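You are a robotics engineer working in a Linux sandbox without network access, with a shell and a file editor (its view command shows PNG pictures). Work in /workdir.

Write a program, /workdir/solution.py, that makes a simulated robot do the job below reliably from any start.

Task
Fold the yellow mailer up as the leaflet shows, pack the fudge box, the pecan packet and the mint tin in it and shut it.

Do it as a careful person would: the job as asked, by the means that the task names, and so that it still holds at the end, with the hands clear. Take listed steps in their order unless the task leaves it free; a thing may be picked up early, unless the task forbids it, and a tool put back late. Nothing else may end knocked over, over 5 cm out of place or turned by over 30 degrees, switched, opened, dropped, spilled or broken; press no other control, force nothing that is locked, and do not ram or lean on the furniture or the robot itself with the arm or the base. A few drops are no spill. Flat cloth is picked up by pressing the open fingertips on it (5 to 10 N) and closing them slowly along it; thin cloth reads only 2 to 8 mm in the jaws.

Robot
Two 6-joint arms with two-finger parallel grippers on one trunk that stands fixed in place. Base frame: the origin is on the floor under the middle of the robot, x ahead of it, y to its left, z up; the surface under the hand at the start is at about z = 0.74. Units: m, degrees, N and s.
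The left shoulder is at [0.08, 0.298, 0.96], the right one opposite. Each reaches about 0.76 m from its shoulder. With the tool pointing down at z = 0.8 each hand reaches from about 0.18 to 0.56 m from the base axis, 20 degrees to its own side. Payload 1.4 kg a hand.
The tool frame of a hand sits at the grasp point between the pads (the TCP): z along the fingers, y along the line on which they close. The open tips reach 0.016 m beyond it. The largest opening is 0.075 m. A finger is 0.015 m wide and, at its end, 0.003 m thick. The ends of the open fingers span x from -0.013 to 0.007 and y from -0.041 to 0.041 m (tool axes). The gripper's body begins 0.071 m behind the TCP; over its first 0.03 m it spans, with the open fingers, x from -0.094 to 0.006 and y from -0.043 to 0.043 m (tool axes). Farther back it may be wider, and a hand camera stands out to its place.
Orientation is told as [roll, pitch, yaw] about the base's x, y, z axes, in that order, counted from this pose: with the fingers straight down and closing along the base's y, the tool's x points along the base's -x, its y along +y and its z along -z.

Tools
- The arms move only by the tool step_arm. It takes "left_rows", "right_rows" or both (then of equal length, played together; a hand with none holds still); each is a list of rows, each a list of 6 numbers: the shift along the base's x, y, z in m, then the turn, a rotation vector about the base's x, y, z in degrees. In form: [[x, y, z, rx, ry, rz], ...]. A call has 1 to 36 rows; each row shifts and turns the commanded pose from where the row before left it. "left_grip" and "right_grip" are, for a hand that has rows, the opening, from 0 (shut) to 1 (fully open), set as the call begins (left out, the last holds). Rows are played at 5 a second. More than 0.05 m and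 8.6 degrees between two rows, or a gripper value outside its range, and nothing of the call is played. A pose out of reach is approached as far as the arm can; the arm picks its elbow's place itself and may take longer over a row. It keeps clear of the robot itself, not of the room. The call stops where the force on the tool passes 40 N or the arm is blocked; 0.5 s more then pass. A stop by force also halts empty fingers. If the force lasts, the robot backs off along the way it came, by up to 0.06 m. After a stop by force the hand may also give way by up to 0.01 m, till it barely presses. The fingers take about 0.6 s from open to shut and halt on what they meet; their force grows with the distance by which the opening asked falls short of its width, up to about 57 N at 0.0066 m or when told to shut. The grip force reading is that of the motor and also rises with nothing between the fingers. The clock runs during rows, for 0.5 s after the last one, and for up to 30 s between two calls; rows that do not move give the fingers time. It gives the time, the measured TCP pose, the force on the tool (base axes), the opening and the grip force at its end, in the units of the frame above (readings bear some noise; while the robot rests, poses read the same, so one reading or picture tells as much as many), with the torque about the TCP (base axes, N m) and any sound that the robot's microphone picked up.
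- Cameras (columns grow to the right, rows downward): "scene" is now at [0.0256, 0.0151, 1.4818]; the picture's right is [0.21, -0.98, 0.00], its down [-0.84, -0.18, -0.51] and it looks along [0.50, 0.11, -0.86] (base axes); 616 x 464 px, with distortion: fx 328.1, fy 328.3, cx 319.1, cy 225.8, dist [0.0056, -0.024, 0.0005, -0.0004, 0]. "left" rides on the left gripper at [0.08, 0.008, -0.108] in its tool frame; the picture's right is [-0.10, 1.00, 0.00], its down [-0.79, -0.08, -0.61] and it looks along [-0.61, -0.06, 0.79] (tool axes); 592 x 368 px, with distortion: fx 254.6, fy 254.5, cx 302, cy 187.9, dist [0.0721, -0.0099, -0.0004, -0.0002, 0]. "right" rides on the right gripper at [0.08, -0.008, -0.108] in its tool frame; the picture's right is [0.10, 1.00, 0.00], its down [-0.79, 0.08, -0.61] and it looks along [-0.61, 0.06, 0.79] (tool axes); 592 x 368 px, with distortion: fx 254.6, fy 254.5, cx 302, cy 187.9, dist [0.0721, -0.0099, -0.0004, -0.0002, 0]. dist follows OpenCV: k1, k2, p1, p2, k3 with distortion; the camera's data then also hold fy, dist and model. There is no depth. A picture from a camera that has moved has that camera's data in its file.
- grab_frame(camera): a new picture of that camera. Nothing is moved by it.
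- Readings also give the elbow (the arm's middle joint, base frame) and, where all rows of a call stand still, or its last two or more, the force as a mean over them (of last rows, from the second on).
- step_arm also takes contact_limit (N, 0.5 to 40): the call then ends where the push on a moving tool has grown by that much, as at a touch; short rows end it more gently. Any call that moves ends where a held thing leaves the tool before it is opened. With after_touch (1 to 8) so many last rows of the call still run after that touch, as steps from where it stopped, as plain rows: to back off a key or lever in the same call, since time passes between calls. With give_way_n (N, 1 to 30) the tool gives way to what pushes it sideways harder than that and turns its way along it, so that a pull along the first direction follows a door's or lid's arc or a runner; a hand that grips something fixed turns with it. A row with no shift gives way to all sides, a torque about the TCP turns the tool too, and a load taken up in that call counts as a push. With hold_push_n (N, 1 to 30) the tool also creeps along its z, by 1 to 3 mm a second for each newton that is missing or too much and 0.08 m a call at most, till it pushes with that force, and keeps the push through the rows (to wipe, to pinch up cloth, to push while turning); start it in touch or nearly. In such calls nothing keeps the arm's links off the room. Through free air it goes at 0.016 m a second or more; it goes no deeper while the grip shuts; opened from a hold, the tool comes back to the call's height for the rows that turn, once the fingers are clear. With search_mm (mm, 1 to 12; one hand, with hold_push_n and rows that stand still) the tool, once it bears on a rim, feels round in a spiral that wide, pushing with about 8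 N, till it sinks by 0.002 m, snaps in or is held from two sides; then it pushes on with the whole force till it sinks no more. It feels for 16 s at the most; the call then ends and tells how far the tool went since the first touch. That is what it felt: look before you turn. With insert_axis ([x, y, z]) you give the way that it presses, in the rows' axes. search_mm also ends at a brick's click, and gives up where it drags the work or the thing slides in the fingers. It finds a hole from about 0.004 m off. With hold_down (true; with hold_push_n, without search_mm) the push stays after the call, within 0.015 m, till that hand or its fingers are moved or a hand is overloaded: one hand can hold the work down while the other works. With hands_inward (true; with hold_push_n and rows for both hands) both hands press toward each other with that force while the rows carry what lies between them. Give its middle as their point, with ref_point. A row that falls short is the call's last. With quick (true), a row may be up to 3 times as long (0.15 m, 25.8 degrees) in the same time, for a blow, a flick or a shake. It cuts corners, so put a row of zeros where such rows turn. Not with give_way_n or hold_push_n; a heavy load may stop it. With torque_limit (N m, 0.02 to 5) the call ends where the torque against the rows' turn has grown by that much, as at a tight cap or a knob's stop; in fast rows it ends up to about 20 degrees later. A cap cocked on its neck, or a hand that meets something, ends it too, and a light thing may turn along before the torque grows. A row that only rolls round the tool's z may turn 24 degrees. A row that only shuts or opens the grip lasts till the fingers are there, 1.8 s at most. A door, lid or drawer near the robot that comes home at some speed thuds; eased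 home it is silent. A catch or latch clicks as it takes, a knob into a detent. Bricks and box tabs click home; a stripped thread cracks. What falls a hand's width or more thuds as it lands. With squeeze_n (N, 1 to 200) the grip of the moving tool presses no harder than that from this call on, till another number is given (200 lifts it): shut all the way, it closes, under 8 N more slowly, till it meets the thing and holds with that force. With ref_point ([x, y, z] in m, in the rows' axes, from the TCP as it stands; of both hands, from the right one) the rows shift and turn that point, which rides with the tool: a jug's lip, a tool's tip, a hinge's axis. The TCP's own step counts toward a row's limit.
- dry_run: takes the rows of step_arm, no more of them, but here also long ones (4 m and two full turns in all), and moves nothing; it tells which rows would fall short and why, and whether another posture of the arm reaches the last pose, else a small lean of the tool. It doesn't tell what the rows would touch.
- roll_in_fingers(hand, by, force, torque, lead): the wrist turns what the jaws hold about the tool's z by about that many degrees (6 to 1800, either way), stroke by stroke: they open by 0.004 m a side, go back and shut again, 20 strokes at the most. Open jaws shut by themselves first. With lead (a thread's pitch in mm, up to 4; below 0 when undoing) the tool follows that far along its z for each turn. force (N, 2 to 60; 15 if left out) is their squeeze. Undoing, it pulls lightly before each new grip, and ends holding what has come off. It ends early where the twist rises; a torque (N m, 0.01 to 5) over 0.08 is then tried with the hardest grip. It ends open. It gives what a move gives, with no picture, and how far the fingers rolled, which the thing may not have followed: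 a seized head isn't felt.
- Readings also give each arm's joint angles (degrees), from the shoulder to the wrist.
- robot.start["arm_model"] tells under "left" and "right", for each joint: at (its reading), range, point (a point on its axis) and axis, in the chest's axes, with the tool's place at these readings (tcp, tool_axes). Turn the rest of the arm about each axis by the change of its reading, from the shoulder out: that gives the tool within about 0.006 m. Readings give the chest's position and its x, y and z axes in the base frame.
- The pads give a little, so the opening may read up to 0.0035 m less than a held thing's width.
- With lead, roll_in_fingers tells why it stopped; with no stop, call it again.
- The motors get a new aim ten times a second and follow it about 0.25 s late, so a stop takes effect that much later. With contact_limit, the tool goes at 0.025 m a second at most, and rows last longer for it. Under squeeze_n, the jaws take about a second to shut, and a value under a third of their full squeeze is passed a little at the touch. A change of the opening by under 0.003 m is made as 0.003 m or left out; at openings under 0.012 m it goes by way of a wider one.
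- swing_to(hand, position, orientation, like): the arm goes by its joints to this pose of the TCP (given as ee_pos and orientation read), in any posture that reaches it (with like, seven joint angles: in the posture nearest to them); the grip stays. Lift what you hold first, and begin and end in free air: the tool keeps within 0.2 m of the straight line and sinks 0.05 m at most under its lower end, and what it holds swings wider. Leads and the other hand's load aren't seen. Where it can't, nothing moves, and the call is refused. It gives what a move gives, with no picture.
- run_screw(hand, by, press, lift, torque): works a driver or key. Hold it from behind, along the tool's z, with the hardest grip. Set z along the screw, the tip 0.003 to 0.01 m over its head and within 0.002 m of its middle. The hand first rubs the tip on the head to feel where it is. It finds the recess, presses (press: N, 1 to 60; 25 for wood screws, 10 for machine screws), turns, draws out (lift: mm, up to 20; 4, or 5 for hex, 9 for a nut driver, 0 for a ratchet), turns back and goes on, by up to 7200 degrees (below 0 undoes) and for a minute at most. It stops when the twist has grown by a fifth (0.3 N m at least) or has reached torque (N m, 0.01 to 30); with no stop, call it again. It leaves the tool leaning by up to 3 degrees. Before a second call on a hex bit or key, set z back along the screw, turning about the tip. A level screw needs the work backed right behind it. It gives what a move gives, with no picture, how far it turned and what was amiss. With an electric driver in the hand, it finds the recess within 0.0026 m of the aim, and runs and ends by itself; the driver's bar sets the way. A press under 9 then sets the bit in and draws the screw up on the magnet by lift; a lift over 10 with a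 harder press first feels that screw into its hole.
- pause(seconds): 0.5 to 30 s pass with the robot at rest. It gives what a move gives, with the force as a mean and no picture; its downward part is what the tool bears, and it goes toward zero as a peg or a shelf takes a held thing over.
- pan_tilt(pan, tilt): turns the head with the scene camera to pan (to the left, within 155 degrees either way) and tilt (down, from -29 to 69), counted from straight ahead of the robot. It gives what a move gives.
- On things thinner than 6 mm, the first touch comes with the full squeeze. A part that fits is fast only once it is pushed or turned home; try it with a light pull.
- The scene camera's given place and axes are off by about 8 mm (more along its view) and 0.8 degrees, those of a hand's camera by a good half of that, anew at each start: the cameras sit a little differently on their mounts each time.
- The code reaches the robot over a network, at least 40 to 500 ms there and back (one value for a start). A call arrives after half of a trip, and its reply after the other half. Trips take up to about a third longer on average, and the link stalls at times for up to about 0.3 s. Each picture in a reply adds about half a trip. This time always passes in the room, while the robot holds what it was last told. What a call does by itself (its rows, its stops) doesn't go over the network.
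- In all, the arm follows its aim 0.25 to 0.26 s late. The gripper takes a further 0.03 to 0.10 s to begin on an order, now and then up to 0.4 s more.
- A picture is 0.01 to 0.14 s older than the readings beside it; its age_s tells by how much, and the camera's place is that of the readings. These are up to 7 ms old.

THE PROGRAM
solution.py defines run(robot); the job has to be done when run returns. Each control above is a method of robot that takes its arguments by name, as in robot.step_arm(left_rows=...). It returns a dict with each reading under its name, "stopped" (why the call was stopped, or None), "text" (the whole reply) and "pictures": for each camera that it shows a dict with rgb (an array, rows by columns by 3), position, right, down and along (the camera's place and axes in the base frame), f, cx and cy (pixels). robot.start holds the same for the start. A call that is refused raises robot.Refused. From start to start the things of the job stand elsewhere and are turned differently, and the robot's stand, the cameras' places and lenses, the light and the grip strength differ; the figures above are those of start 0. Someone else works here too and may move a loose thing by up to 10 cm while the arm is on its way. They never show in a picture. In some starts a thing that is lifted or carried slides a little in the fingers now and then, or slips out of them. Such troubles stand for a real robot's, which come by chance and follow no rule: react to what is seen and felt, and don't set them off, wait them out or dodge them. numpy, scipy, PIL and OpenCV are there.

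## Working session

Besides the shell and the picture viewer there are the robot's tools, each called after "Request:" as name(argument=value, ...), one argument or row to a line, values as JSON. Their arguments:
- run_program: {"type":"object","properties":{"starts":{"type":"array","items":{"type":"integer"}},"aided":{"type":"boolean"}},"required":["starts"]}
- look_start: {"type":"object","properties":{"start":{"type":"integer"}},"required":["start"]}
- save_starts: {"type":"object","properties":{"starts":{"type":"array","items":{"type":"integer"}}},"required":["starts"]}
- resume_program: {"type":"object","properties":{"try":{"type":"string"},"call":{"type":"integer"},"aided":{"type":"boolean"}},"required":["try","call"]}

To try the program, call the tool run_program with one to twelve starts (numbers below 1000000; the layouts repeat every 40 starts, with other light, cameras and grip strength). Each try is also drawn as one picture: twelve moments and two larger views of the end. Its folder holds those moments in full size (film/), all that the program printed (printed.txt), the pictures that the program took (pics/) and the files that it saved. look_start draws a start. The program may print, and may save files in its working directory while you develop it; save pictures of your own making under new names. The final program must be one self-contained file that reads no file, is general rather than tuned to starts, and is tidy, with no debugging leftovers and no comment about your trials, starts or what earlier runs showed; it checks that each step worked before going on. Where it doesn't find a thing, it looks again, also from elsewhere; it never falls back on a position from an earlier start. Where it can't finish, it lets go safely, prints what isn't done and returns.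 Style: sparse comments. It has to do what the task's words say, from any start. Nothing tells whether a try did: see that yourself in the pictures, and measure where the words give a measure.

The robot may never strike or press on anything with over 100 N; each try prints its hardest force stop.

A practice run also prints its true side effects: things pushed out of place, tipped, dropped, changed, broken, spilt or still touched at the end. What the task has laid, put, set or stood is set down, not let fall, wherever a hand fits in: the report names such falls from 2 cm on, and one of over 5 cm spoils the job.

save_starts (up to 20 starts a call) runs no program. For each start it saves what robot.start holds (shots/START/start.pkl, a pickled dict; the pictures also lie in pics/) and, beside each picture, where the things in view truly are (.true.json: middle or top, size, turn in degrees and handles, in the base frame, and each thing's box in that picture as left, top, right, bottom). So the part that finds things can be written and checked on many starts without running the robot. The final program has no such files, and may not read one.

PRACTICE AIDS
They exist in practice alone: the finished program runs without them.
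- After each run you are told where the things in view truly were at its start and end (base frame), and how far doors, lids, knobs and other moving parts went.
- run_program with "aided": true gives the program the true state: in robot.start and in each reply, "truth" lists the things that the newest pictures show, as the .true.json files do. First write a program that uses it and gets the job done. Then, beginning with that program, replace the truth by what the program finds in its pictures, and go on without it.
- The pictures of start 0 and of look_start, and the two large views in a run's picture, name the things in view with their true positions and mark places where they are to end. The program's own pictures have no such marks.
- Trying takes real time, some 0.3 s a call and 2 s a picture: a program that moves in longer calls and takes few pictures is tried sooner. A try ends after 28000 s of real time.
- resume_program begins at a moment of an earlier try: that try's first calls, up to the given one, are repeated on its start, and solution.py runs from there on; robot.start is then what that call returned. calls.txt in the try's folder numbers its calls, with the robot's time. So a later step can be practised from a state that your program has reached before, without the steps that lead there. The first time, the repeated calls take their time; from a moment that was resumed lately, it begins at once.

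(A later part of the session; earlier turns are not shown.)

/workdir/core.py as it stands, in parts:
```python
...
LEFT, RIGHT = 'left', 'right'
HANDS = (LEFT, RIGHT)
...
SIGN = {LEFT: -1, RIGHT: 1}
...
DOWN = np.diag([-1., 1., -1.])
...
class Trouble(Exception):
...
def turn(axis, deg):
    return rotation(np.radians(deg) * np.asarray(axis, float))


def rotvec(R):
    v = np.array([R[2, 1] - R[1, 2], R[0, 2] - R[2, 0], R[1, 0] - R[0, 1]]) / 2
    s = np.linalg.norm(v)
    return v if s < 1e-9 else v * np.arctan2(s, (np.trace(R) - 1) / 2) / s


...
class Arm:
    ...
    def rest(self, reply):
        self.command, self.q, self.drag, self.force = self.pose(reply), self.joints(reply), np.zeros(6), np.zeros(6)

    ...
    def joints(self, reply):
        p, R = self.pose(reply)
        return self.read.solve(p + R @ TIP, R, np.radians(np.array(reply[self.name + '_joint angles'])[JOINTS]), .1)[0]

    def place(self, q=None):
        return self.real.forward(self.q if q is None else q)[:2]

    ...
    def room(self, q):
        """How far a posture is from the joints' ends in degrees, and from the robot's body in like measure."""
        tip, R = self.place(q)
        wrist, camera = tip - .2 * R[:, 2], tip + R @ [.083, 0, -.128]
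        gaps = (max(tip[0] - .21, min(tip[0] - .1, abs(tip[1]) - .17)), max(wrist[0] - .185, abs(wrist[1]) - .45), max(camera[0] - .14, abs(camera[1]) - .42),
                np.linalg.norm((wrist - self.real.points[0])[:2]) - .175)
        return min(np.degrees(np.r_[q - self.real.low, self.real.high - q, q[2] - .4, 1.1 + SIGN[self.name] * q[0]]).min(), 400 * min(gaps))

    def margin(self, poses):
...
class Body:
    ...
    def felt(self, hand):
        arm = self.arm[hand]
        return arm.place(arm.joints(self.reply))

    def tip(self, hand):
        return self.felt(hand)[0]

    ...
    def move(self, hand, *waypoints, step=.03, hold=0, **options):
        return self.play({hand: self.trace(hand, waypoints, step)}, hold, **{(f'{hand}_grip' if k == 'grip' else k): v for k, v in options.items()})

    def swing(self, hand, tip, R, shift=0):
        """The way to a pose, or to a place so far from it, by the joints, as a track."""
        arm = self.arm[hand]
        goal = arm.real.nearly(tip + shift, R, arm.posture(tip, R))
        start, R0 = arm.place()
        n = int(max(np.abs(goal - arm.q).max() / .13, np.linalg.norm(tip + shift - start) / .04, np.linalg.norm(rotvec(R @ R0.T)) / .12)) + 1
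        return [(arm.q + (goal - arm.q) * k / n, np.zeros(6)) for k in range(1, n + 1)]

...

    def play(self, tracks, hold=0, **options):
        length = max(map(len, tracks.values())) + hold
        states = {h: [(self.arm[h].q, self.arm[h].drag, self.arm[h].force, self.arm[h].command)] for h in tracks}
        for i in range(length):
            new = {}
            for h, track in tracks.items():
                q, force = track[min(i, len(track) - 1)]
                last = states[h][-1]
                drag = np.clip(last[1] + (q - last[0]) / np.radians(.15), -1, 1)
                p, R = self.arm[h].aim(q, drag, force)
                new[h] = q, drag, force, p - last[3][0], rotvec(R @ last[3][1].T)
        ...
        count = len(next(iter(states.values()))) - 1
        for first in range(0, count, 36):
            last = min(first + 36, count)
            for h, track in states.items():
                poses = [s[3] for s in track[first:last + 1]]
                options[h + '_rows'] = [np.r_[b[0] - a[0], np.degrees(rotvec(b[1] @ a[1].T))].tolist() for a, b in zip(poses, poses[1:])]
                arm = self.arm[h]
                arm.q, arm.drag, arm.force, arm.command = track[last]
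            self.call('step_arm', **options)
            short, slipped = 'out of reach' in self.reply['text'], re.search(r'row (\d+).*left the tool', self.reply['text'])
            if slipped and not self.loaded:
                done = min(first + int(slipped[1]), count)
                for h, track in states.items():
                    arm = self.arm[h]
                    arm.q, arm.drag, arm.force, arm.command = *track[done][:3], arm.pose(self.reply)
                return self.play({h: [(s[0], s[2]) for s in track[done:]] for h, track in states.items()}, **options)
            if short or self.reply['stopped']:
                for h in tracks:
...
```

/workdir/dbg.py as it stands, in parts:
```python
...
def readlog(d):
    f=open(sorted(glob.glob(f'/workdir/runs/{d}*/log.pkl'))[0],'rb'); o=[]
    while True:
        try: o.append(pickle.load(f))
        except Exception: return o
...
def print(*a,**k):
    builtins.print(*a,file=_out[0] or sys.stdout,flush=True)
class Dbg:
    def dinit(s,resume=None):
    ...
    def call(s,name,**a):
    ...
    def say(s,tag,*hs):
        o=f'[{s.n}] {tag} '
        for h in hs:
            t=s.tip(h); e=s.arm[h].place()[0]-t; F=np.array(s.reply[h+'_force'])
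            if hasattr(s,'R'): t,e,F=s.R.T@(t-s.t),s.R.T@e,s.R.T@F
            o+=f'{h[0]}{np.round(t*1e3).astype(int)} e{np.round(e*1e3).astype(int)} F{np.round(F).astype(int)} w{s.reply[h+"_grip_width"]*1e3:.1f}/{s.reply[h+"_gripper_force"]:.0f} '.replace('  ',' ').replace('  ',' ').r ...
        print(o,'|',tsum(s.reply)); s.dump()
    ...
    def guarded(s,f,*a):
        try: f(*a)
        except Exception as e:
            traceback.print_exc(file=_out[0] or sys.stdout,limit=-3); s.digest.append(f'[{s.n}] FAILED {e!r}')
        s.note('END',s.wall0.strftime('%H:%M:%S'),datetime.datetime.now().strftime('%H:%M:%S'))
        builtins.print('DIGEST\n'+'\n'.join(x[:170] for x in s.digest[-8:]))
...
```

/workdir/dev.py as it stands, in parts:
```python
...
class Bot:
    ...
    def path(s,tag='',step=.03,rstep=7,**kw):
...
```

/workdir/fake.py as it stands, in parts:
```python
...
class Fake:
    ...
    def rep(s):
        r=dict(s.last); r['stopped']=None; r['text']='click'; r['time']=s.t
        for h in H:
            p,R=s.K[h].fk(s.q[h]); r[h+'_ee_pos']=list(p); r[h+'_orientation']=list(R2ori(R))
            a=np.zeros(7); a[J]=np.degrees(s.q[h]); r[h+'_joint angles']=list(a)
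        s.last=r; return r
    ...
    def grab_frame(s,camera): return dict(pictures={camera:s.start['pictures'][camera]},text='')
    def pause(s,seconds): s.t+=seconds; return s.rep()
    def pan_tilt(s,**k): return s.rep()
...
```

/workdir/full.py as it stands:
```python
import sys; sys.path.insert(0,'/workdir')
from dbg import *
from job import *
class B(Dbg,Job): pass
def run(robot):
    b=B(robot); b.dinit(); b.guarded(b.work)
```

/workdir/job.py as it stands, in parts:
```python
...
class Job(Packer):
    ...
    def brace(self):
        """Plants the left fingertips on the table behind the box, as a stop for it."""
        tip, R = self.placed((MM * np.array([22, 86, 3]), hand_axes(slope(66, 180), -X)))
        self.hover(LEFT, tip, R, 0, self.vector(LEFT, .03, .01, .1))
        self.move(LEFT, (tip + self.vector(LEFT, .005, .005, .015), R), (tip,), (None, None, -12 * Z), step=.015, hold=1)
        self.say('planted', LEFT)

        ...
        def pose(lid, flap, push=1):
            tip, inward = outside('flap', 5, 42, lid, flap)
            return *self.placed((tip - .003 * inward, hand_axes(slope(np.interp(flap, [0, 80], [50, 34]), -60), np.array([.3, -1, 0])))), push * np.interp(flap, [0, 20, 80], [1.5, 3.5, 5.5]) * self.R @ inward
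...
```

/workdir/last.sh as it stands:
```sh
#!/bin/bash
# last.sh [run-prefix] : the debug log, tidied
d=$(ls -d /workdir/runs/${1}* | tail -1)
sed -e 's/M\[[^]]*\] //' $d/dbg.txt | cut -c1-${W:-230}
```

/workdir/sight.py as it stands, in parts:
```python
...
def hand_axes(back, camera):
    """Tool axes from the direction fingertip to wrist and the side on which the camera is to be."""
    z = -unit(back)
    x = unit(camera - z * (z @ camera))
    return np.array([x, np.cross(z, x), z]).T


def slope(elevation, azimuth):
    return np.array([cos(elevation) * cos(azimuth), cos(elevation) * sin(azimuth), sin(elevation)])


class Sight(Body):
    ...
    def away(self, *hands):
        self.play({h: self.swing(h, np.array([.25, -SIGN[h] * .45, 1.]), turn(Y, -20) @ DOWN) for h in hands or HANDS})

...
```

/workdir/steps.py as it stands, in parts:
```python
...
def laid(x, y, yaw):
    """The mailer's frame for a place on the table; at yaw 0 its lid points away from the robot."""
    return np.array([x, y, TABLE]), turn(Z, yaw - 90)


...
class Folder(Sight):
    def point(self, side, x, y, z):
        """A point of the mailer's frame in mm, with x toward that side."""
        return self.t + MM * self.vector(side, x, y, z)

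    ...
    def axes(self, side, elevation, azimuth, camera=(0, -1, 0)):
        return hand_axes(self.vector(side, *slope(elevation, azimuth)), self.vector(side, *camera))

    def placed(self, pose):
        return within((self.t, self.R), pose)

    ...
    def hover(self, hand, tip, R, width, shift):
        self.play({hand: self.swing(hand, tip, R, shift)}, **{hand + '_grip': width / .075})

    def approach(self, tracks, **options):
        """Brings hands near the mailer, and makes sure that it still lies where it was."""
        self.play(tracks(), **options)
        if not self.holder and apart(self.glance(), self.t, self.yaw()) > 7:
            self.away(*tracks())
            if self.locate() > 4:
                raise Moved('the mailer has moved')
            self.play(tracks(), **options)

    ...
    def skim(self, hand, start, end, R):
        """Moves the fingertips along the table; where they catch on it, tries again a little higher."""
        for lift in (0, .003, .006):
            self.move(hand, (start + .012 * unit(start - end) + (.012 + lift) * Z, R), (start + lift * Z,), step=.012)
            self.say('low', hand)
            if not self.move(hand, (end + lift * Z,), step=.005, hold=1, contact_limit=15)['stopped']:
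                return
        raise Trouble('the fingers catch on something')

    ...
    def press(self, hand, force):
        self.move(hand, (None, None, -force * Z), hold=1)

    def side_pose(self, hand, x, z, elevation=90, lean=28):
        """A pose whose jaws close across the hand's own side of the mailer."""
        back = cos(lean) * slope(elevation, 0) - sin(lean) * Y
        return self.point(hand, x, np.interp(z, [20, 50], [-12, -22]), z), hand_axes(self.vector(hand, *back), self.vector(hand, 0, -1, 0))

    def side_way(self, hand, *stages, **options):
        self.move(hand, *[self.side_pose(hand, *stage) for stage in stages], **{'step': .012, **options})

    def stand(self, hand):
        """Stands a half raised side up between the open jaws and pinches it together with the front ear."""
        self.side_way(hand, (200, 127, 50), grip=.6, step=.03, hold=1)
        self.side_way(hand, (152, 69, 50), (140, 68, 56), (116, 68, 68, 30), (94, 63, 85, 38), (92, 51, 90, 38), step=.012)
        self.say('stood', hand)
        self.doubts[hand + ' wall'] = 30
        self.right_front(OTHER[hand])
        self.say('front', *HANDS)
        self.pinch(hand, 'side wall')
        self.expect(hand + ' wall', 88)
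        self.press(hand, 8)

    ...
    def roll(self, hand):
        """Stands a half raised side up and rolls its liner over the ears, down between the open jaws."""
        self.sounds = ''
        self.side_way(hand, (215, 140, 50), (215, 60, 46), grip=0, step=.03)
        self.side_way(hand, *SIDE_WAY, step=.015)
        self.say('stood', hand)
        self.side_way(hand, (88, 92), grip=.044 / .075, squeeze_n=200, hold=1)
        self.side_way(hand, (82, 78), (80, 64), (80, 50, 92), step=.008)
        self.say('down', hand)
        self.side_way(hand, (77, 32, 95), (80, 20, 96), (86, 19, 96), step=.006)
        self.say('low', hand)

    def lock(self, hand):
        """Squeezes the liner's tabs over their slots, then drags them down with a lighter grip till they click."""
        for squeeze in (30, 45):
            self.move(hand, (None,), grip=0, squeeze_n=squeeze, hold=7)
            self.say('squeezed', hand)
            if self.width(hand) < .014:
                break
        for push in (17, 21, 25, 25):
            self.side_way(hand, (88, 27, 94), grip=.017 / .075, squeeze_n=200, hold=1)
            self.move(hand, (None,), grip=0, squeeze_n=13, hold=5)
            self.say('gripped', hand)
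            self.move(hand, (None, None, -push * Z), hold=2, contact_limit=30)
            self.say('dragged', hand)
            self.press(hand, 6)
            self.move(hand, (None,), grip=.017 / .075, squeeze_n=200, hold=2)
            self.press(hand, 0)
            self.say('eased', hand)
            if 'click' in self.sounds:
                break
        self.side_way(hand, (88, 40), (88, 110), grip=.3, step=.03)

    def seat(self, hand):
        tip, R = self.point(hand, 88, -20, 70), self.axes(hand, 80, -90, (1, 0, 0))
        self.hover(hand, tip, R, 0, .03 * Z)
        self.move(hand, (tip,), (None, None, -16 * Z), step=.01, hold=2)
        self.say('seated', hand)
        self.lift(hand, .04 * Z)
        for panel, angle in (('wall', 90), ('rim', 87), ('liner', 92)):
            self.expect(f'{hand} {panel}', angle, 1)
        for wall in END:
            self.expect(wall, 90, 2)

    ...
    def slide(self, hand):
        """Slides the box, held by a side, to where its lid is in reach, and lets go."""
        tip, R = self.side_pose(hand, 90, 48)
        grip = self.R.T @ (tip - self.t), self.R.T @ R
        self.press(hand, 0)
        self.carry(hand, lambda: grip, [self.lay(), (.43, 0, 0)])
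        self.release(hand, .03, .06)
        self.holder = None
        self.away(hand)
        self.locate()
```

Request:
run_program(
  starts=[0],
  aided=true,
)

```text
start 0: the program ran to its end; ended at 117 s after 50 calls; force stops 0; side effects: none; picture: runs/091_start0/film.png
truly, at the start (base frame, m): yellow mailer middle [0.4, 0.108, 0.741], turned -89.0 degrees; fudge box middle [0.301, 0.407, 0.749], turned -158.0 degrees; yellow mailer inside top [0.404, 0.108, 0.743], turned -89.0 degrees; pecan packet middle [0.553, 0.327, 0.748], turned -106.0 degrees; mint tin middle [0.438, -0.321, 0.748], turned 178.0 degrees; yellow mailer right front ear middle [0.317, -0.007, 0.741], turned to -0.0 degrees (shut 90.0, open 0.0); yellow mailer left front ear middle [0.313, 0.22, 0.741], turned to -0.0 degrees (shut 90.0, open 0.0); yellow mailer right outer wall middle [0.402, -0.018, 0.741], turned to -0.0 degrees (shut 90.0, open 0.0); yellow mailer front wall middle [0.314, 0.106, 0.741], turned to 0.0 degrees (shut 90.0, open 0.0); yellow mailer right wall top middle [0.403, -0.054, 0.741], turned to 0.0 degrees (shut 90.0, open 0.0); yellow mailer left wall top middle [0.398, 0.27, 0.741], turned to 0.0 degrees (shut 90.0, open 0.0); yellow mailer right inner wall middle [0.403, -0.089, 0.741], turned to 0.0 degrees (shut 90.0, open 0.0); yellow mailer left inner wall middle [0.397, 0.305, 0.741], turned to 0.0 degrees (shut 90.0, open 0.0); yellow mailer left outer wall middle [0.398, 0.234, 0.741], turned to -0.0 degrees (shut 90.0, open 0.0); yellow mailer left back ear middle [0.483, 0.223, 0.741], turned to 0.0 degrees (shut 90.0, open 0.0); yellow mailer right back ear middle [0.487, -0.004, 0.741], turned to 0.0 degrees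 (shut 90.0, open 0.0)
truly, at the end (base frame, m): yellow mailer middle [0.4, 0.108, 0.741], turned -89.0 degrees; fudge box middle [0.301, 0.407, 0.749], turned -158.0 degrees; yellow mailer inside top [0.404, 0.108, 0.743], turned -89.0 degrees; pecan packet middle [0.553, 0.327, 0.748], turned -106.0 degrees; mint tin middle [0.438, -0.321, 0.748], turned 178.0 degrees; yellow mailer left front ear middle [0.313, 0.22, 0.741], turned to -0.0 degrees (shut 90.0, open 0.0); yellow mailer left wall top middle [0.398, 0.27, 0.741], turned to 0.0 degrees (shut 90.0, open 0.0); yellow mailer left inner wall middle [0.397, 0.305, 0.741], turned to 0.0 degrees (shut 90.0, open 0.0); yellow mailer left outer wall middle [0.398, 0.234, 0.741], turned to -0.0 degrees (shut 90.0, open 0.0); yellow mailer front wall middle [0.314, 0.106, 0.741], turned to 0.0 degrees (shut 90.0, open 0.0); yellow mailer left back ear middle [0.483, 0.223, 0.741], turned to 0.0 degrees (shut 90.0, open 0.0); yellow mailer right front ear middle [0.317, -0.007, 0.741], turned to -0.0 degrees (shut 90.0, open 0.0); yellow mailer back wall middle [0.487, 0.109, 0.741], turned to -0.0 degrees (shut 90.0, open 0.0); yellow mailer right outer wall middle [0.402, -0.018, 0.741], turned to -0.0 degrees (shut 90.0, open 0.0); yellow mailer left lid wing middle [0.57, 0.217, 0.741], turned to 0.0 degrees (shut 90.0, open 0.0); yellow mailer right wall top middle [0.403, -0.054, 0.741], turned to 0.0 degrees (shut 90.0, open 0.0)
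truly, parts that move: yellow mailer right front ear turns from 90 (shut) to 0 (open) degrees: -0 at the start, -0 to -0 on the way, -0 at the end; yellow mailer left front ear turns from 90 (shut) to 0 (open) degrees: -0 at the start, -0 to -0 on the way, -0 at the end; yellow mailer right outer wall turns from 90 (shut) to 0 (open) degrees: -0 at the start, -0 to -0 on the way, -0 at the end; yellow mailer front wall turns from 90 (shut) to 0 (open) degrees: 0 at the start, 0 to 0 on the way, 0 at the end; yellow mailer right wall top turns from 90 (shut) to 0 (open) degrees: 0 at the start, 0 to 0 on the way, 0 at the end; yellow mailer left wall top turns from 90 (shut) to 0 (open) degrees: 0 at the start, 0 to 0 on the way, 0 at the end; yellow mailer right inner wall turns from 90 (shut) to 0 (open) degrees: 0 at the start, 0 to 0 on the way, 0 at the end; yellow mailer left inner wall turns from 90 (shut) to 0 (open) degrees: 0 at the start, 0 to 0 on the way, 0 at the end
DIGEST
[50] FAILED Trouble("stopped in row 15 (left hand): the force on the tool changed by as much as was asked; the commanded pose now lies on the row's line, as far along as 
[50] 117s END 02:02:44 02:03:50 | M[0.4, 0.108, 0.741] y-89 t0
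```

```bash
cd /workdir && W=170 ./last.sh 091
```

```text
start [-3.5 -3.3 -1.4] [-1.8  4.6 -1.1]
again [-1.  -4.8 -0. ] [-3.7  3.4 -0.2]
contact_limit free [-2.5 -4.  -2.4] [-4.5  4.1 -0.6]
squeeze [-2.3 -4.5 -2.7] [-0.9  4.2 -2.1]
[18] pressed l[246 271 739] e[4 -1 1] F[1 1 5] w0.0/44  | y-89 t0 
press 20 [  0.4  -1.6 -15.9] [0.5 0.5 0.9]
[25] pressed l[245 270 740] e[5 0 0] F[1 -1 0] w0.0/44  | y-89 t0 
press 20 cl [ -1.3  -2.4 -17.8] [-0.5  5.8 -1.5]
press grip [ -2.1  -2.8 -14.7] [-1.8  4.  -0.1]
press, other moves [ -0.   -1.9 -15.2] [-0.   3.4  0. ]
  <50> left hand out of reach, approached as far as the arm can: row 14 (row 14: the arm would meet the robot's body; short by 0.004 m and 0.0 degrees) stopped in row 15 
Traceback (most recent call last):
  File "solution.py", line 20, in go
    low(); r=self.move(h,(P-.03*Z,),step=.005,contact_limit=5); print(r['stopped']); self.move(h,(P+.05*Z,)); self.ref('stopped')
             ~~~~~~~~~^^^^^^^^^^^^^^^^^^^^^^^^^^^^^^^^^^^^^^^^
  File "/workdir/core.py", line 206, in move
    return self.play({hand: self.trace(hand, waypoints, step)}, hold, **{(f'{hand}_grip' if k == 'grip' else k): v for k, v in options.items()})
           ~~~~~~~~~^^^^^^^^^^^^^^^^^^^^^^^^^^^^^^^^^^^^^^^^^^^^^^^^^^^^^^^^^^^^^^^^^^^^^^^^^^^^^^^^^^^^^^^^^^^^^^^^^^^^^^^^^^^^^^^^^^^^^^^^^^^^
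  File "/workdir/core.py", line 258, in play
    raise Trouble(self.reply['stopped'] or 'a move fell short')
core.Trouble: stopped in row 15 (left hand): the force on the tool changed by as much as was asked; the commanded pose now lies on the row's line, as far along as the too
[50] 117s END 02:02:44 02:03:50
```

```bash
cd /workdir && cat > tmp/raw.py <<'E'
import sys; sys.path.insert(0,'/workdir')
from dbg import *
from job import *
run,h,a0,a1=sys.argv[1:5]
for e in readlog(run):
    if e['name']=='state' or not int(a0)<=e['n']<=int(a1): continue
    r=e['d']['reply']; a=e['d']['arm'][h]
    ex=' '.join(l for l in r['text'].split('\n') if not l.startswith(('time','left_','right_','chest','head','left joints','right joints')))
    print(e['n'],e['name'],len(e['args'].get(h+'_rows',[])),'cmd',np.round(a.command[0]*1e3),'pos',np.round(np.array(r[h+'_ee_pos'])*1e3),'F',r[h+'_force'],'dR',np.round(np.degrees(rotvec(a.command[1]@a.pose(r)[1].T)),1),ex[:int(sys.argv[5]) if len(sys.argv)>5 else 300],r['stopped'] or '')
E
python3 tmp/raw.py 091 left 14 28; python3 tmp/raw.py 091 left 50 50 900
```

```text
14 step_arm 8 cmd [325. 304. 922.] pos [325. 301. 919.] F [-0.7, -0.3, 0.0] dR [ 0.5 -0.3 -0.4]  
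15 step_arm 6 cmd [ 242.  449. 1022.] pos [ 245.  454. 1017.] F [-0.8, 0.6, -0.7] dR [-0.6 -0.7 -2. ]  
16 step_arm 8 cmd [242. 271. 800.] pos [237. 272. 804.] F [0.0, 0.2, 0.4] dR [ 1.3 -1.4  1.9]  
17 step_arm 5 cmd [241. 272. 751.] pos [244. 271. 756.] F [0.2, 1.1, 0.4] dR [0.8 0.2 0.5]  
18 step_arm 8 cmd [241. 273. 739.] pos [244. 271. 755.] F [0.9, 1.3, 4.6] dR [ 1.2 -0.8  0.5]  
19 step_arm 8 cmd [241. 272. 751.] pos [234. 272. 761.] F [0.1, 0.7, -1.7] dR [ 0.5 -2.1  0.3]  
20 step_arm 2 cmd [254. 270. 812.] pos [254. 270. 821.] F [0.8, 1.2, -0.2] dR [ 0.5 -1.6  0.3]  
21 step_arm 7 cmd [325. 304. 922.] pos [325. 303. 931.] F [-0.3, -0.5, -0.3] dR [ 0.5 -1.6 -0.3]  
22 step_arm 6 cmd [ 242.  449. 1022.] pos [ 242.  452. 1030.] F [0.3, -0.4, 0.2] dR [ 0.4 -2.1 -1.4]  
23 step_arm 8 cmd [242. 271. 800.] pos [238. 268. 817.] F [0.3, 0.6, 0.7] dR [ 1.5 -2.3  2. ]  
24 step_arm 5 cmd [241. 272. 751.] pos [241. 268. 769.] F [-0.2, 0.1, 0.1] dR [ 1.  -1.   0.5]  
25 step_arm 9 cmd [241. 273. 739.] pos [243. 270. 756.] F [0.6, -0.6, 0.2] dR [ 1.3 -0.8  0.4]  
26 step_arm 8 cmd [241. 272. 751.] pos [235. 271. 760.] F [-1.1, -0.8, -0.7] dR [ 0.7 -2.   0.2]  
27 step_arm 2 cmd [254. 270. 812.] pos [257. 268. 820.] F [0.0, 0.0, -0.4] dR [ 0.8 -0.2  0.3]  
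28 step_arm 7 cmd [325. 304. 922.] pos [323. 301. 931.] F [0.3, -0.8, -0.8] dR [ 0.8 -1.6 -0.2]  
50 step_arm 16 cmd [240. 272. 722.] pos [240. 269. 756.] F [-0.3, -0.4, 2.7] dR [ 1.3 -0.8  0.4] left hand out of reach, approached as far as the arm can: row 14 (row 14: the arm would meet the robot's body; short by 0.004 m and 0.0 degrees) stopped in row 15 (left hand): the force on the tool changed by as much as was asked; the commanded pose now lies on the row's line, as far along as the tool got stopped in row 15 (left hand): the force on the tool changed by as much as was asked; the commanded pose now lies on the row's line, as far along as the tool got
```

```bash
cd /workdir && cat > solution.py <<'E'
import sys; sys.path.insert(0,'/workdir')
from dbg import *
from job import *
class B(Dbg,Job):
    def ref(self,tag):
        R=turn(Y,-20)@DOWN
        self.play({h:self.swing(h,np.array([.33,-SIGN[h]*.3,.9]),R) for h in HANDS},1)
        self.away()
        print(tag,*[np.round((self.arm[h].place()[0]-self.tip(h))*1e3,1) for h in HANDS])
    def sync(self,h):
        p,R=self.arm[h].command; t=self.reply['time']
        r=self.call('swing_to',hand=h,position=p.tolist(),orientation=Rotation.from_matrix(R@DOWN.T).as_euler('xyz',degrees=True).tolist(),like=list(self.reply[h+'_joint angles']))
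        print('swing',round(r['time']-t,1),np.round((self.arm[h].place()[0]-self.tip(h))*1e3,1))
    def go(self):
        h=LEFT; P=np.array([.25,.27,.74])
        self.ref('start'); self.sync(h); self.ref('again')
        def low(): self.hover(h,P,DOWN,0,.05*Z)
        low(); self.move(h,(P,),step=.01); self.press(h,20); self.say('pressed',h); self.press(h,0); self.move(h,(P+.05*Z,)); self.ref('press 20')
        self.sync(h); self.ref('synced')
        P=np.array([.42,.42,.74])
        low(); self.move(h,(P,),step=.01); self.press(h,20); self.say('pressed',h); self.press(h,0); self.move(h,(P+.05*Z,)); self.ref('press 20 far')
        for k in range(3):
            low(); self.say('low',h); self.sync(h); r=self.move(h,(P-.05*Z,),step=.005,contact_limit=5); print(r['stopped']); self.move(h,(P+.05*Z,)); self.ref('stopped')
        self.sync(h); self.ref('synced')
        for k in range(2):
            low(); self.move(h,(P,),step=.01); self.press(h,10); self.say('pressed',h)
            self.hover(RIGHT,P*[1,-1,1],DOWN,0,.03*Z); r=self.move(RIGHT,(P*[1,-1,1]-.05*Z,),step=.005,contact_limit=5); print(r['stopped']); self.say('pressed',h)
            self.move(RIGHT,(P*[1,-1,1]+.05*Z,)); self.press(h,0); self.move(h,(P+.05*Z,)); self.ref('other stopped')
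        for h in HANDS: self.sync(h)
        self.ref('synced')
def run(robot):
    b=B(robot); b.dinit(); b.guarded(b.go)
E
```

```text
(no output)
```

Request:
run_program(
  starts=[0],
  aided=true,
)

```text
start 0: the program ran to its end; ended at 124 s after 67 calls; force stops 0; side effects: none; picture: runs/092_start0/film.png
truly, at the start (base frame, m): yellow mailer middle [0.4, 0.108, 0.741], turned -89.0 degrees; fudge box middle [0.301, 0.407, 0.749], turned -158.0 degrees; yellow mailer inside top [0.404, 0.108, 0.743], turned -89.0 degrees; pecan packet middle [0.553, 0.327, 0.748], turned -106.0 degrees; mint tin middle [0.438, -0.321, 0.748], turned 178.0 degrees; yellow mailer right front ear middle [0.317, -0.007, 0.741], turned to -0.0 degrees (shut 90.0, open 0.0); yellow mailer left front ear middle [0.313, 0.22, 0.741], turned to -0.0 degrees (shut 90.0, open 0.0); yellow mailer right outer wall middle [0.402, -0.018, 0.741], turned to -0.0 degrees (shut 90.0, open 0.0); yellow mailer front wall middle [0.314, 0.106, 0.741], turned to 0.0 degrees (shut 90.0, open 0.0); yellow mailer right wall top middle [0.403, -0.054, 0.741], turned to 0.0 degrees (shut 90.0, open 0.0); yellow mailer left wall top middle [0.398, 0.27, 0.741], turned to 0.0 degrees (shut 90.0, open 0.0); yellow mailer right inner wall middle [0.403, -0.089, 0.741], turned to 0.0 degrees (shut 90.0, open 0.0); yellow mailer left inner wall middle [0.397, 0.305, 0.741], turned to 0.0 degrees (shut 90.0, open 0.0); yellow mailer left outer wall middle [0.398, 0.234, 0.741], turned to -0.0 degrees (shut 90.0, open 0.0); yellow mailer left back ear middle [0.483, 0.223, 0.741], turned to 0.0 degrees (shut 90.0, open 0.0); yellow mailer right back ear middle [0.487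, -0.004, 0.741], turned to 0.0 degrees (shut 90.0, open 0.0)
truly, at the end (base frame, m): yellow mailer middle [0.4, 0.108, 0.741], turned -89.0 degrees; fudge box middle [0.301, 0.407, 0.749], turned -158.0 degrees; yellow mailer inside top [0.404, 0.108, 0.743], turned -89.0 degrees; pecan packet middle [0.553, 0.327, 0.748], turned -106.0 degrees; mint tin middle [0.438, -0.321, 0.748], turned 178.0 degrees; yellow mailer left inner wall middle [0.397, 0.305, 0.741], turned to 0.0 degrees (shut 90.0, open 0.0); yellow mailer left wall top middle [0.398, 0.27, 0.741], turned to 0.0 degrees (shut 90.0, open 0.0); yellow mailer left front ear middle [0.313, 0.22, 0.741], turned to -0.0 degrees (shut 90.0, open 0.0); yellow mailer left outer wall middle [0.398, 0.234, 0.741], turned to -0.0 degrees (shut 90.0, open 0.0); yellow mailer left back ear middle [0.483, 0.223, 0.741], turned to 0.0 degrees (shut 90.0, open 0.0); yellow mailer front wall middle [0.314, 0.106, 0.741], turned to 0.0 degrees (shut 90.0, open 0.0)
truly, parts that move: yellow mailer right front ear turns from 90 (shut) to 0 (open) degrees: -0 at the start, -0 to -0 on the way, -0 at the end; yellow mailer left front ear turns from 90 (shut) to 0 (open) degrees: -0 at the start, -0 to -0 on the way, -0 at the end; yellow mailer right outer wall turns from 90 (shut) to 0 (open) degrees: -0 at the start, -0 to -0 on the way, -0 at the end; yellow mailer front wall turns from 90 (shut) to 0 (open) degrees: 0 at the start, 0 to 0 on the way, 0 at the end; yellow mailer right wall top turns from 90 (shut) to 0 (open) degrees: 0 at the start, 0 to 0 on the way, 0 at the end; yellow mailer left wall top turns from 90 (shut) to 0 (open) degrees: 0 at the start, 0 to 0 on the way, 0 at the end; yellow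 mailer right inner wall turns from 90 (shut) to 0 (open) degrees: 0 at the start, 0 to 0 on the way, 0 at the end; yellow mailer left inner wall turns from 90 (shut) to 0 (open) degrees: 0 at the start, 0 to 0 on the way, 0 at the end
DIGEST
[67] 124s END 02:05:11 02:06:34 | M[0.4, 0.108, 0.741] y-89 t0
```

```bash
cd /workdir && W=170 ./last.sh 092
```

```text
start [-1.7 -1.8 -1. ] [ 0.3  2.7 -0.2]
swing 0.9 [ 0.7 -0.  -1. ]
again [-0.8 -3.9 -0. ] [-3.5  3.6 -0.1]
[8] pressed l[246 270 740] e[4 0 0] F[1 1 0] w0.0/44  | y-89 t0 
press 20 [ -0.3  -3.3 -15.2] [-0.9  4.8 -0.4]
swing 0.9 [ 3.1  1.8 -7.9]
synced [-2.6 -2.7 -2.6] [-1.2  3.2 -1.5]
[18] pressed l[418 417 737] e[2 3 3] F[0 1 22] w0.0/44  | y-89 t0 
press 20 far [-3.3 -5.4 -1.9] [-2.   3.4 -0.2]
[23] low l[418 418 787] e[2 2 3] F[-2 -1 -1] w0.0/44  | y-89 t0 
swing 0.9 [-2.7  0.5  2.1]
  <25> stopped in row 14 (left hand): the force on the tool changed by as much as was asked; the commanded pose now lies on the row's line, as far along as the tool got
stopped in row 14 (left hand): the force on the tool changed by as much as was asked; the commanded pose now lies on the row's line, as far along as the tool got
stopped [-3.8 -4.7 -0.7] [0.4 4.4 6. ]
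[29] low l[415 418 786] e[5 2 4] F[-1 -1 0] w0.0/44  | y-89 t0 
swing 0.9 [-0.9  0.7  2.4]
  <31> stopped in row 13 (left hand): the force on the tool changed by as much as was asked; the commanded pose now lies on the row's line, as far along as the tool got
stopped in row 13 (left hand): the force on the tool changed by as much as was asked; the commanded pose now lies on the row's line, as far along as the tool got
stopped [-1.2 -6.3 -0.2] [ 0.8  6.3 10.6]
[35] low l[416 416 788] e[4 4 2] F[-2 0 -1] w0.0/44  | y-89 t0 
swing 0.8 [-0.7  2.   1. ]
  <37> stopped in row 13 (left hand): the force on the tool changed by as much as was asked; the commanded pose now lies on the row's line, as far along as the tool got
stopped in row 13 (left hand): the force on the tool changed by as much as was asked; the commanded pose now lies on the row's line, as far along as the tool got
stopped [-2.5 -3.6 -1.7] [ 1.5  6.4 18.5]
swing 0.8 [ 0.9  0.2 -1.2]
synced [-0.5 -5.5 -2.6] [ 2.9  8.  17.8]
[46] pressed l[419 418 738] e[1 2 2] F[0 0 13] w0.0/44  | y-89 t0 
  <48> stopped in row 6 (right hand): the force on the tool changed by as much as was asked; the commanded pose now lies on the row's line, as far along as the tool got
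stopped in row 6 (right hand): the force on the tool changed by as much as was asked; the commanded pose now lies on the row's line, as far along as the tool got
[48] pressed l[419 418 740] e[1 2 0] F[0 0 3] w0.0/44  | y-89 t0 
other stopped [-16.2  -7.6 -30. ] [-2.   5.  -2.5]
[56] pressed l[425 421 748] e[-5 -1 -8] F[0 0 1] w0.0/44  | y-89 t0 
  <58> stopped in row 10 (right hand): the force on the tool changed by as much as was asked; the commanded pose now lies on the row's line, as far along as the tool got
stopped in row 10 (right hand): the force on the tool changed by as much as was asked; the commanded pose now lies on the row's line, as far along as the tool got
[58] pressed l[425 421 747] e[-5 -1 -7] F[-1 0 0] w0.0/44  | y-89 t0 
other stopped [-22.  -10.6 -39.7] [-0.   3.4 -3.8]
swing 0.9 [ 1.8  4.5 -6. ]
swing 0.8 [ 2.7 -0.8 -3.2]
synced [-3.7 -1.7  0.3] [-0.8  5.1 -2.8]
[67] 124s END 02:05:11 02:06:34
```

```bash
cd /workdir && python3 - <<'E'
import re
s=open('core.py').read()
old=s[s.index("            self.call('step_arm', **options)\n"):]
new='''            text, stopped = map(self.call('step_arm', **options).get, ('text', 'stopped'))
            slipped = re.search(r'row (\\d+).*left the tool', text)
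            if stopped or slipped:
                self.halted(tracks)
            if slipped and not self.loaded:
                done = min(first + int(slipped[1]), count)
                for h, track in states.items():
                    self.arm[h].q, self.arm[h].drag, self.arm[h].force = track[done][:3]
                return self.play({h: [(s[0], s[2]) for s in track[done:]] for h, track in states.items()}, **options)
            if sum(map(float, re.findall(r'short by ([\\d.]+) m', text))) > .015:
                for h in tracks:
                    self.arm[h].rest(self.reply)
                raise Trouble('a move fell short')
            if stopped and 'contact_limit' not in options:
                raise Trouble(stopped)
            if stopped:
                return False
        return True

    def halted(self, moving):
        """A stop leaves the aims of both hands where the hands are; one that was holding takes its aim up again."""
        for hand in moving:
            self.arm[hand].rest(self.reply)
        for hand in set(HANDS) - set(moving):
            self.arm[hand].command = self.arm[hand].pose(self.reply)
            if self.arm[hand].force.any():
                self.move(hand, (None,))

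    def settle(self, hand):
        """Gives a hand in free air its aim anew, since stops and rows that fall a little short shift it."""
        p, R = self.arm[hand].command
        with suppress(self.robot.Refused):
            self.call('swing_to', hand=hand, position=p.tolist(), orientation=Rotation.from_matrix(R @ DOWN).as_euler('xyz', degrees=True).tolist(),
                      like=list(self.reply[hand + '_joint angles']))
'''
s=s.replace(old,new)
s=s.replace('''    def play(self, tracks, hold=0, **options):
''','''    def play(self, tracks, hold=0, **options):
        """Plays tracks of postures and pushes; tells whether they ran to their end without the touch that was asked for."""
''')
open('core.py','w').write(s)
s=open('steps.py').read()
s=s.replace('''        self.play({hand: self.swing(hand, tip, R, shift)}, **{hand + '_grip': width / .075})

    def approach''','''        self.play({hand: self.swing(hand, tip, R, shift)}, **{hand + '_grip': width / .075})
        self.settle(hand)

    def approach''')
s=s.replace('''            self.play(tracks(), **options)

    def near''','''            self.play(tracks(), **options)
        for hand in tracks():
            self.settle(hand)

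    def near''')
s=s.replace("if not self.move(hand, (end + lift * Z,), step=.005, hold=1, contact_limit=15)['stopped']:","if self.move(hand, (end + lift * Z,), step=.005, hold=1, contact_limit=15):")
s=s.replace('''        self.side_way(hand, (200, 127, 50), grip=.6, step=.03, hold=1)
''','''        self.side_way(hand, (200, 127, 50), grip=.6, step=.03, hold=1)
        self.settle(hand)
''')
s=s.replace('''        self.side_way(hand, (215, 140, 50), (215, 60, 46), grip=0, step=.03)
''','''        self.side_way(hand, (215, 140, 50), (215, 60, 46), grip=0, step=.03)
        self.settle(hand)
''')
s=s.replace("for push in (17, 21, 25, 25):","for push in (21, 25, 25, 25, 25, 25):")
s=s.replace('''        self.side_way(hand, (88, 40), (88, 110), grip=.3, step=.03)
''','''        self.side_way(hand, (88, 40), (88, 90), grip=.3, step=.03)
        self.settle(hand)
''')
s=s.replace('''        tip, R = self.point(hand, 88, -20, 70), self.axes(hand, 80, -90, (1, 0, 0))
        self.hover(hand, tip, R, 0, .03 * Z)
        self.move(hand, (tip,), (None, None, -16 * Z), step=.01, hold=2)
''','''        self.side_way(hand, (90, 90), grip=.005 / .075, hold=4)
        self.move(hand, self.side_pose(hand, 90, 70), (None, None, -16 * Z), step=.01, hold=2)
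''')
s=s.replace("(.43, 0, 0)","(.45, 0, 0)")
open('steps.py','w').write(s)
s=open('fake.py').read()
s=s.replace("    def pause(","    def swing_to(s,**k): s.t+=.9; return s.rep()\n    def pause(")
open('fake.py','w').write(s)
E
python3 fake.py 0 3 11 39; cp full.py solution.py; python3 - <<'E'
import sys; sys.path.insert(0,'/workdir')
import glob,re
from dbg import *
from job import *
import collections
for f in sorted(glob.glob('/workdir/runs/0[6-9]*/printed.txt'))+sorted(glob.glob('/workdir/runs/*/dbg.txt')):
    for l in open(f):
        if 'out of reach,' in l or 'left the tool' in l: print(f[14:24],l[:210].strip())
E
```

```text
0 740s 397 park mint [ 0.44 -0.38]; park peca [0.52 0.42]; lead; lead; lead; lead; park fudg [0.32 0.4 ]; [397] 740s TROUBLE shut the left hand cannot reach [ 0.536 -0.022  0.743] brace>hover>swing>posture | ; [397] FAILED OutOfReach('the left hand cannot reach [ 0.536 -0.022  0.743]')
3 680s 365 park peca [0.51 0.44]; lead; lead; lead; [365] 680s TROUBLE shut the left hand cannot reach [ 0.536 -0.022  0.743] brace>hover>swing>posture | ; [365] FAILED OutOfReach('the left hand cannot reach [ 0.536 -0.022  0.743]')
11 698s 377 park fudg [0.32 0.38]; park peca [0.24 0.46]; lead; lead; park mint [ 0.3  -0.42]; [377] 698s TROUBLE shut the left hand cannot reach [ 0.536 -0.022  0.743] brace>hover>swing>posture | ; [377] FAILED OutOfReach('the left hand cannot reach [ 0.536 -0.022  0.743]')
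39 711s 383 park mint [ 0.32 -0.38]; rake pecan packet; park peca [0.38 0.38]; park fudg [0.28 0.42]; lead; lead; [383] 711s TROUBLE shut the left hand cannot reach [ 0.536 -0.022  0.743] brace>hover>swing>posture | ; [383] FAILED OutOfReach('the left hand cannot reach [ 0.536 -0.022  0.743]')
062_start0 <233> stopped in row 4 (right hand): the held thing left the tool; the commanded pose is now the measured one
062_start0 core.Trouble: stopped in row 4 (right hand): the held thing left the tool; the commanded pose is now the measured one
069_start0 <332> right hand out of reach, approached as far as the arm can: row 19 (row 19: the arm would meet the other arm; short by 0.026 m and 3.0 degrees)
073_start0 <340> right hand out of reach, approached as far as the arm can: row 14 (row 14: the arm would meet the other arm; short by 0.031 m and 4.0 degrees)
075_start0 <355> right hand out of reach, approached as far as the arm can: row 8 (row 8: the arm would meet the other arm; short by 0.012 m and 0.0 degrees)
078_start0 <366> right hand out of reach, approached as far as the arm can: row 3 (row 3: the arm would meet the other arm; short by 0.004 m and 0.0 degrees)
085_start4 <85> left hand out of reach, approached as far as the arm can: row 1 (row 1: the arm would meet the robot's body; short by 0.016 m and 0.0 degrees) stops so far: 1, the hardest at 48 N
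087_start7 [56] 109s TROUBLE clear_table stopped in row 4 (right hand): the held thing left the tool; the commanded pose is now the measured one park>play | M[0.437, -0.131, 0.741]
087_start0 <249> stopped in row 4 (left hand): the held thing left the tool; the commanded pose is now the measured one
087_start0 <252> left hand out of reach, approached as far as the arm can: row 1 (row 1: the arm would meet the other arm; short by 0.006 m and 0.0 degrees)
087_start7 <56> stopped in row 4 (right hand): the held thing left the tool; the commanded pose is now the measured one
087_start7 [56] 109s TROUBLE clear_table stopped in row 4 (right hand): the held thing left the tool; the commanded pose is now the measured one park>play
090_start0 <405> right hand out of reach, approached as far as the arm can: row 15 (row 15: the arm would meet the robot's body; short by 0.007 m and 1.0 degrees)
091_start0 <50> left hand out of reach, approached as far as the arm can: row 14 (row 14: the arm would meet the robot's body; short by 0.004 m and 0.0 degrees) stopped in row 15 (left hand): the force on the tool ch
```

```bash
cd /workdir && python3 tmp/raw.py 090 right 403 405 50; cat > tmp/a.py <<'E'
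import sys; sys.path.insert(0,'/workdir')
from dbg import *
from job import *
L=readlog('090')
for e in L:
    if e['n'] in(404,405) and e['name']=='step_arm': print(e['n'],e['d']['reply']['time'],len(e['args']['right_rows']))
class B(Dbg,Job): pass
b=B.__new__(B); b.__dict__.update(L[-1]['d'])
a=b.arm[RIGHT]; tip,R=b.felt(RIGHT); print('tip',tip,'wrist',tip-.2*R[:,2],'cam',tip+R@[.083,0,-.128],'room',a.room(a.joints(b.reply)),np.degrees(a.joints(b.reply)),b.reply['right_elbow'])
for x in (.42,.435,.45,.465):
    b.t,b.R=laid(x,0,0); o=[]
    for el in (66,58,50):
        for az in (180,190):
            for xx in (22,10):
                o.append(round(b.arm[LEFT].margin([b.placed((MM*np.array([xx,86,3]),hand_axes(slope(el,az),-X)))])))
    print(x,o)
E
python3 tmp/a.py
```

```text
403 step_arm 0 cmd [ 229. -451. 1018.] pos [ 227. -448. 1012.] F [-0.9, -0.3, -0.9] dR [-1.  -0.1  0.1]  
404 step_arm 13 cmd [340. -29. 918.] pos [338. -27. 925.] F [-0.3, 0.4, 0.9] dR [-0.1 -0.  -1.5]  
405 step_arm 25 cmd [338. -43. 776.] pos [315. -32. 817.] F [0.3, -0.2, 1.9] dR [  6.5 -10.   -5.9] right hand out of reach, approached as far as the  
404 827.2 13
405 830.9 25
tip [ 0.3251 -0.0121  0.8133] wrist [ 0.2175 -0.0811  0.9672] cam [ 0.1918 -0.0689  0.8611] room 13.012798008474746 [ 47.7943  14.4076 134.5685  -3.9654 100.1517  28.1942] [0.118, -0.2371, 1.2159]
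0.42 [25, 29, 28, 29, 31, 32, 30, 31, 33, 34, 32, 33]
0.435 [13, 19, 27, 30, 29, 32, 30, 32, 34, 35, 32, 34]
0.45 [-1, 1, 16, 21, 18, 22, 31, 32, 30, 33, 33, 35]
0.465 [-1, -1, -9, 7, -3, 8, 25, 29, 20, 23, 34, 35]
```

```bash
cd /workdir && python3 - <<'E'
s=open('core.py').read()
s=s.replace('''            if sum(map(float, re.findall(r'short by ([\\d.]+) m', text))) > .015:
''','''            if 'out of reach' in text:
''')
open('core.py','w').write(s)
s=open('job.py').read()
s=s.replace('''        tip, R = self.placed((MM * np.array([22, 86, 3]), hand_axes(slope(66, 180), -X)))
''','''        poses = [self.placed((MM * np.array([24, 86 + (66 - lean) / 3, 3]), hand_axes(slope(lean, 180), -X))) for lean in (66, 62, 58, 54, 50)]
        tip, R = max(poses, key=lambda pose: min(self.arm[LEFT].margin([pose]), 12))
''')
open('job.py','w').write(s)
E
python3 fake.py 0 3 11 39
```

```text
0 800s 422 park mint [ 0.44 -0.38]; park peca [0.52 0.42]; lead; lead; lead; lead; park fudg [0.32 0.4 ]
3 740s 390 park peca [0.51 0.44]; lead; lead; lead
11 758s 402 park fudg [0.32 0.38]; park peca [0.24 0.46]; lead; lead; park mint [ 0.3  -0.42]
39 771s 408 park mint [ 0.32 -0.38]; rake pecan packet; park peca [0.38 0.38]; park fudg [0.28 0.42]; lead; lead
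```

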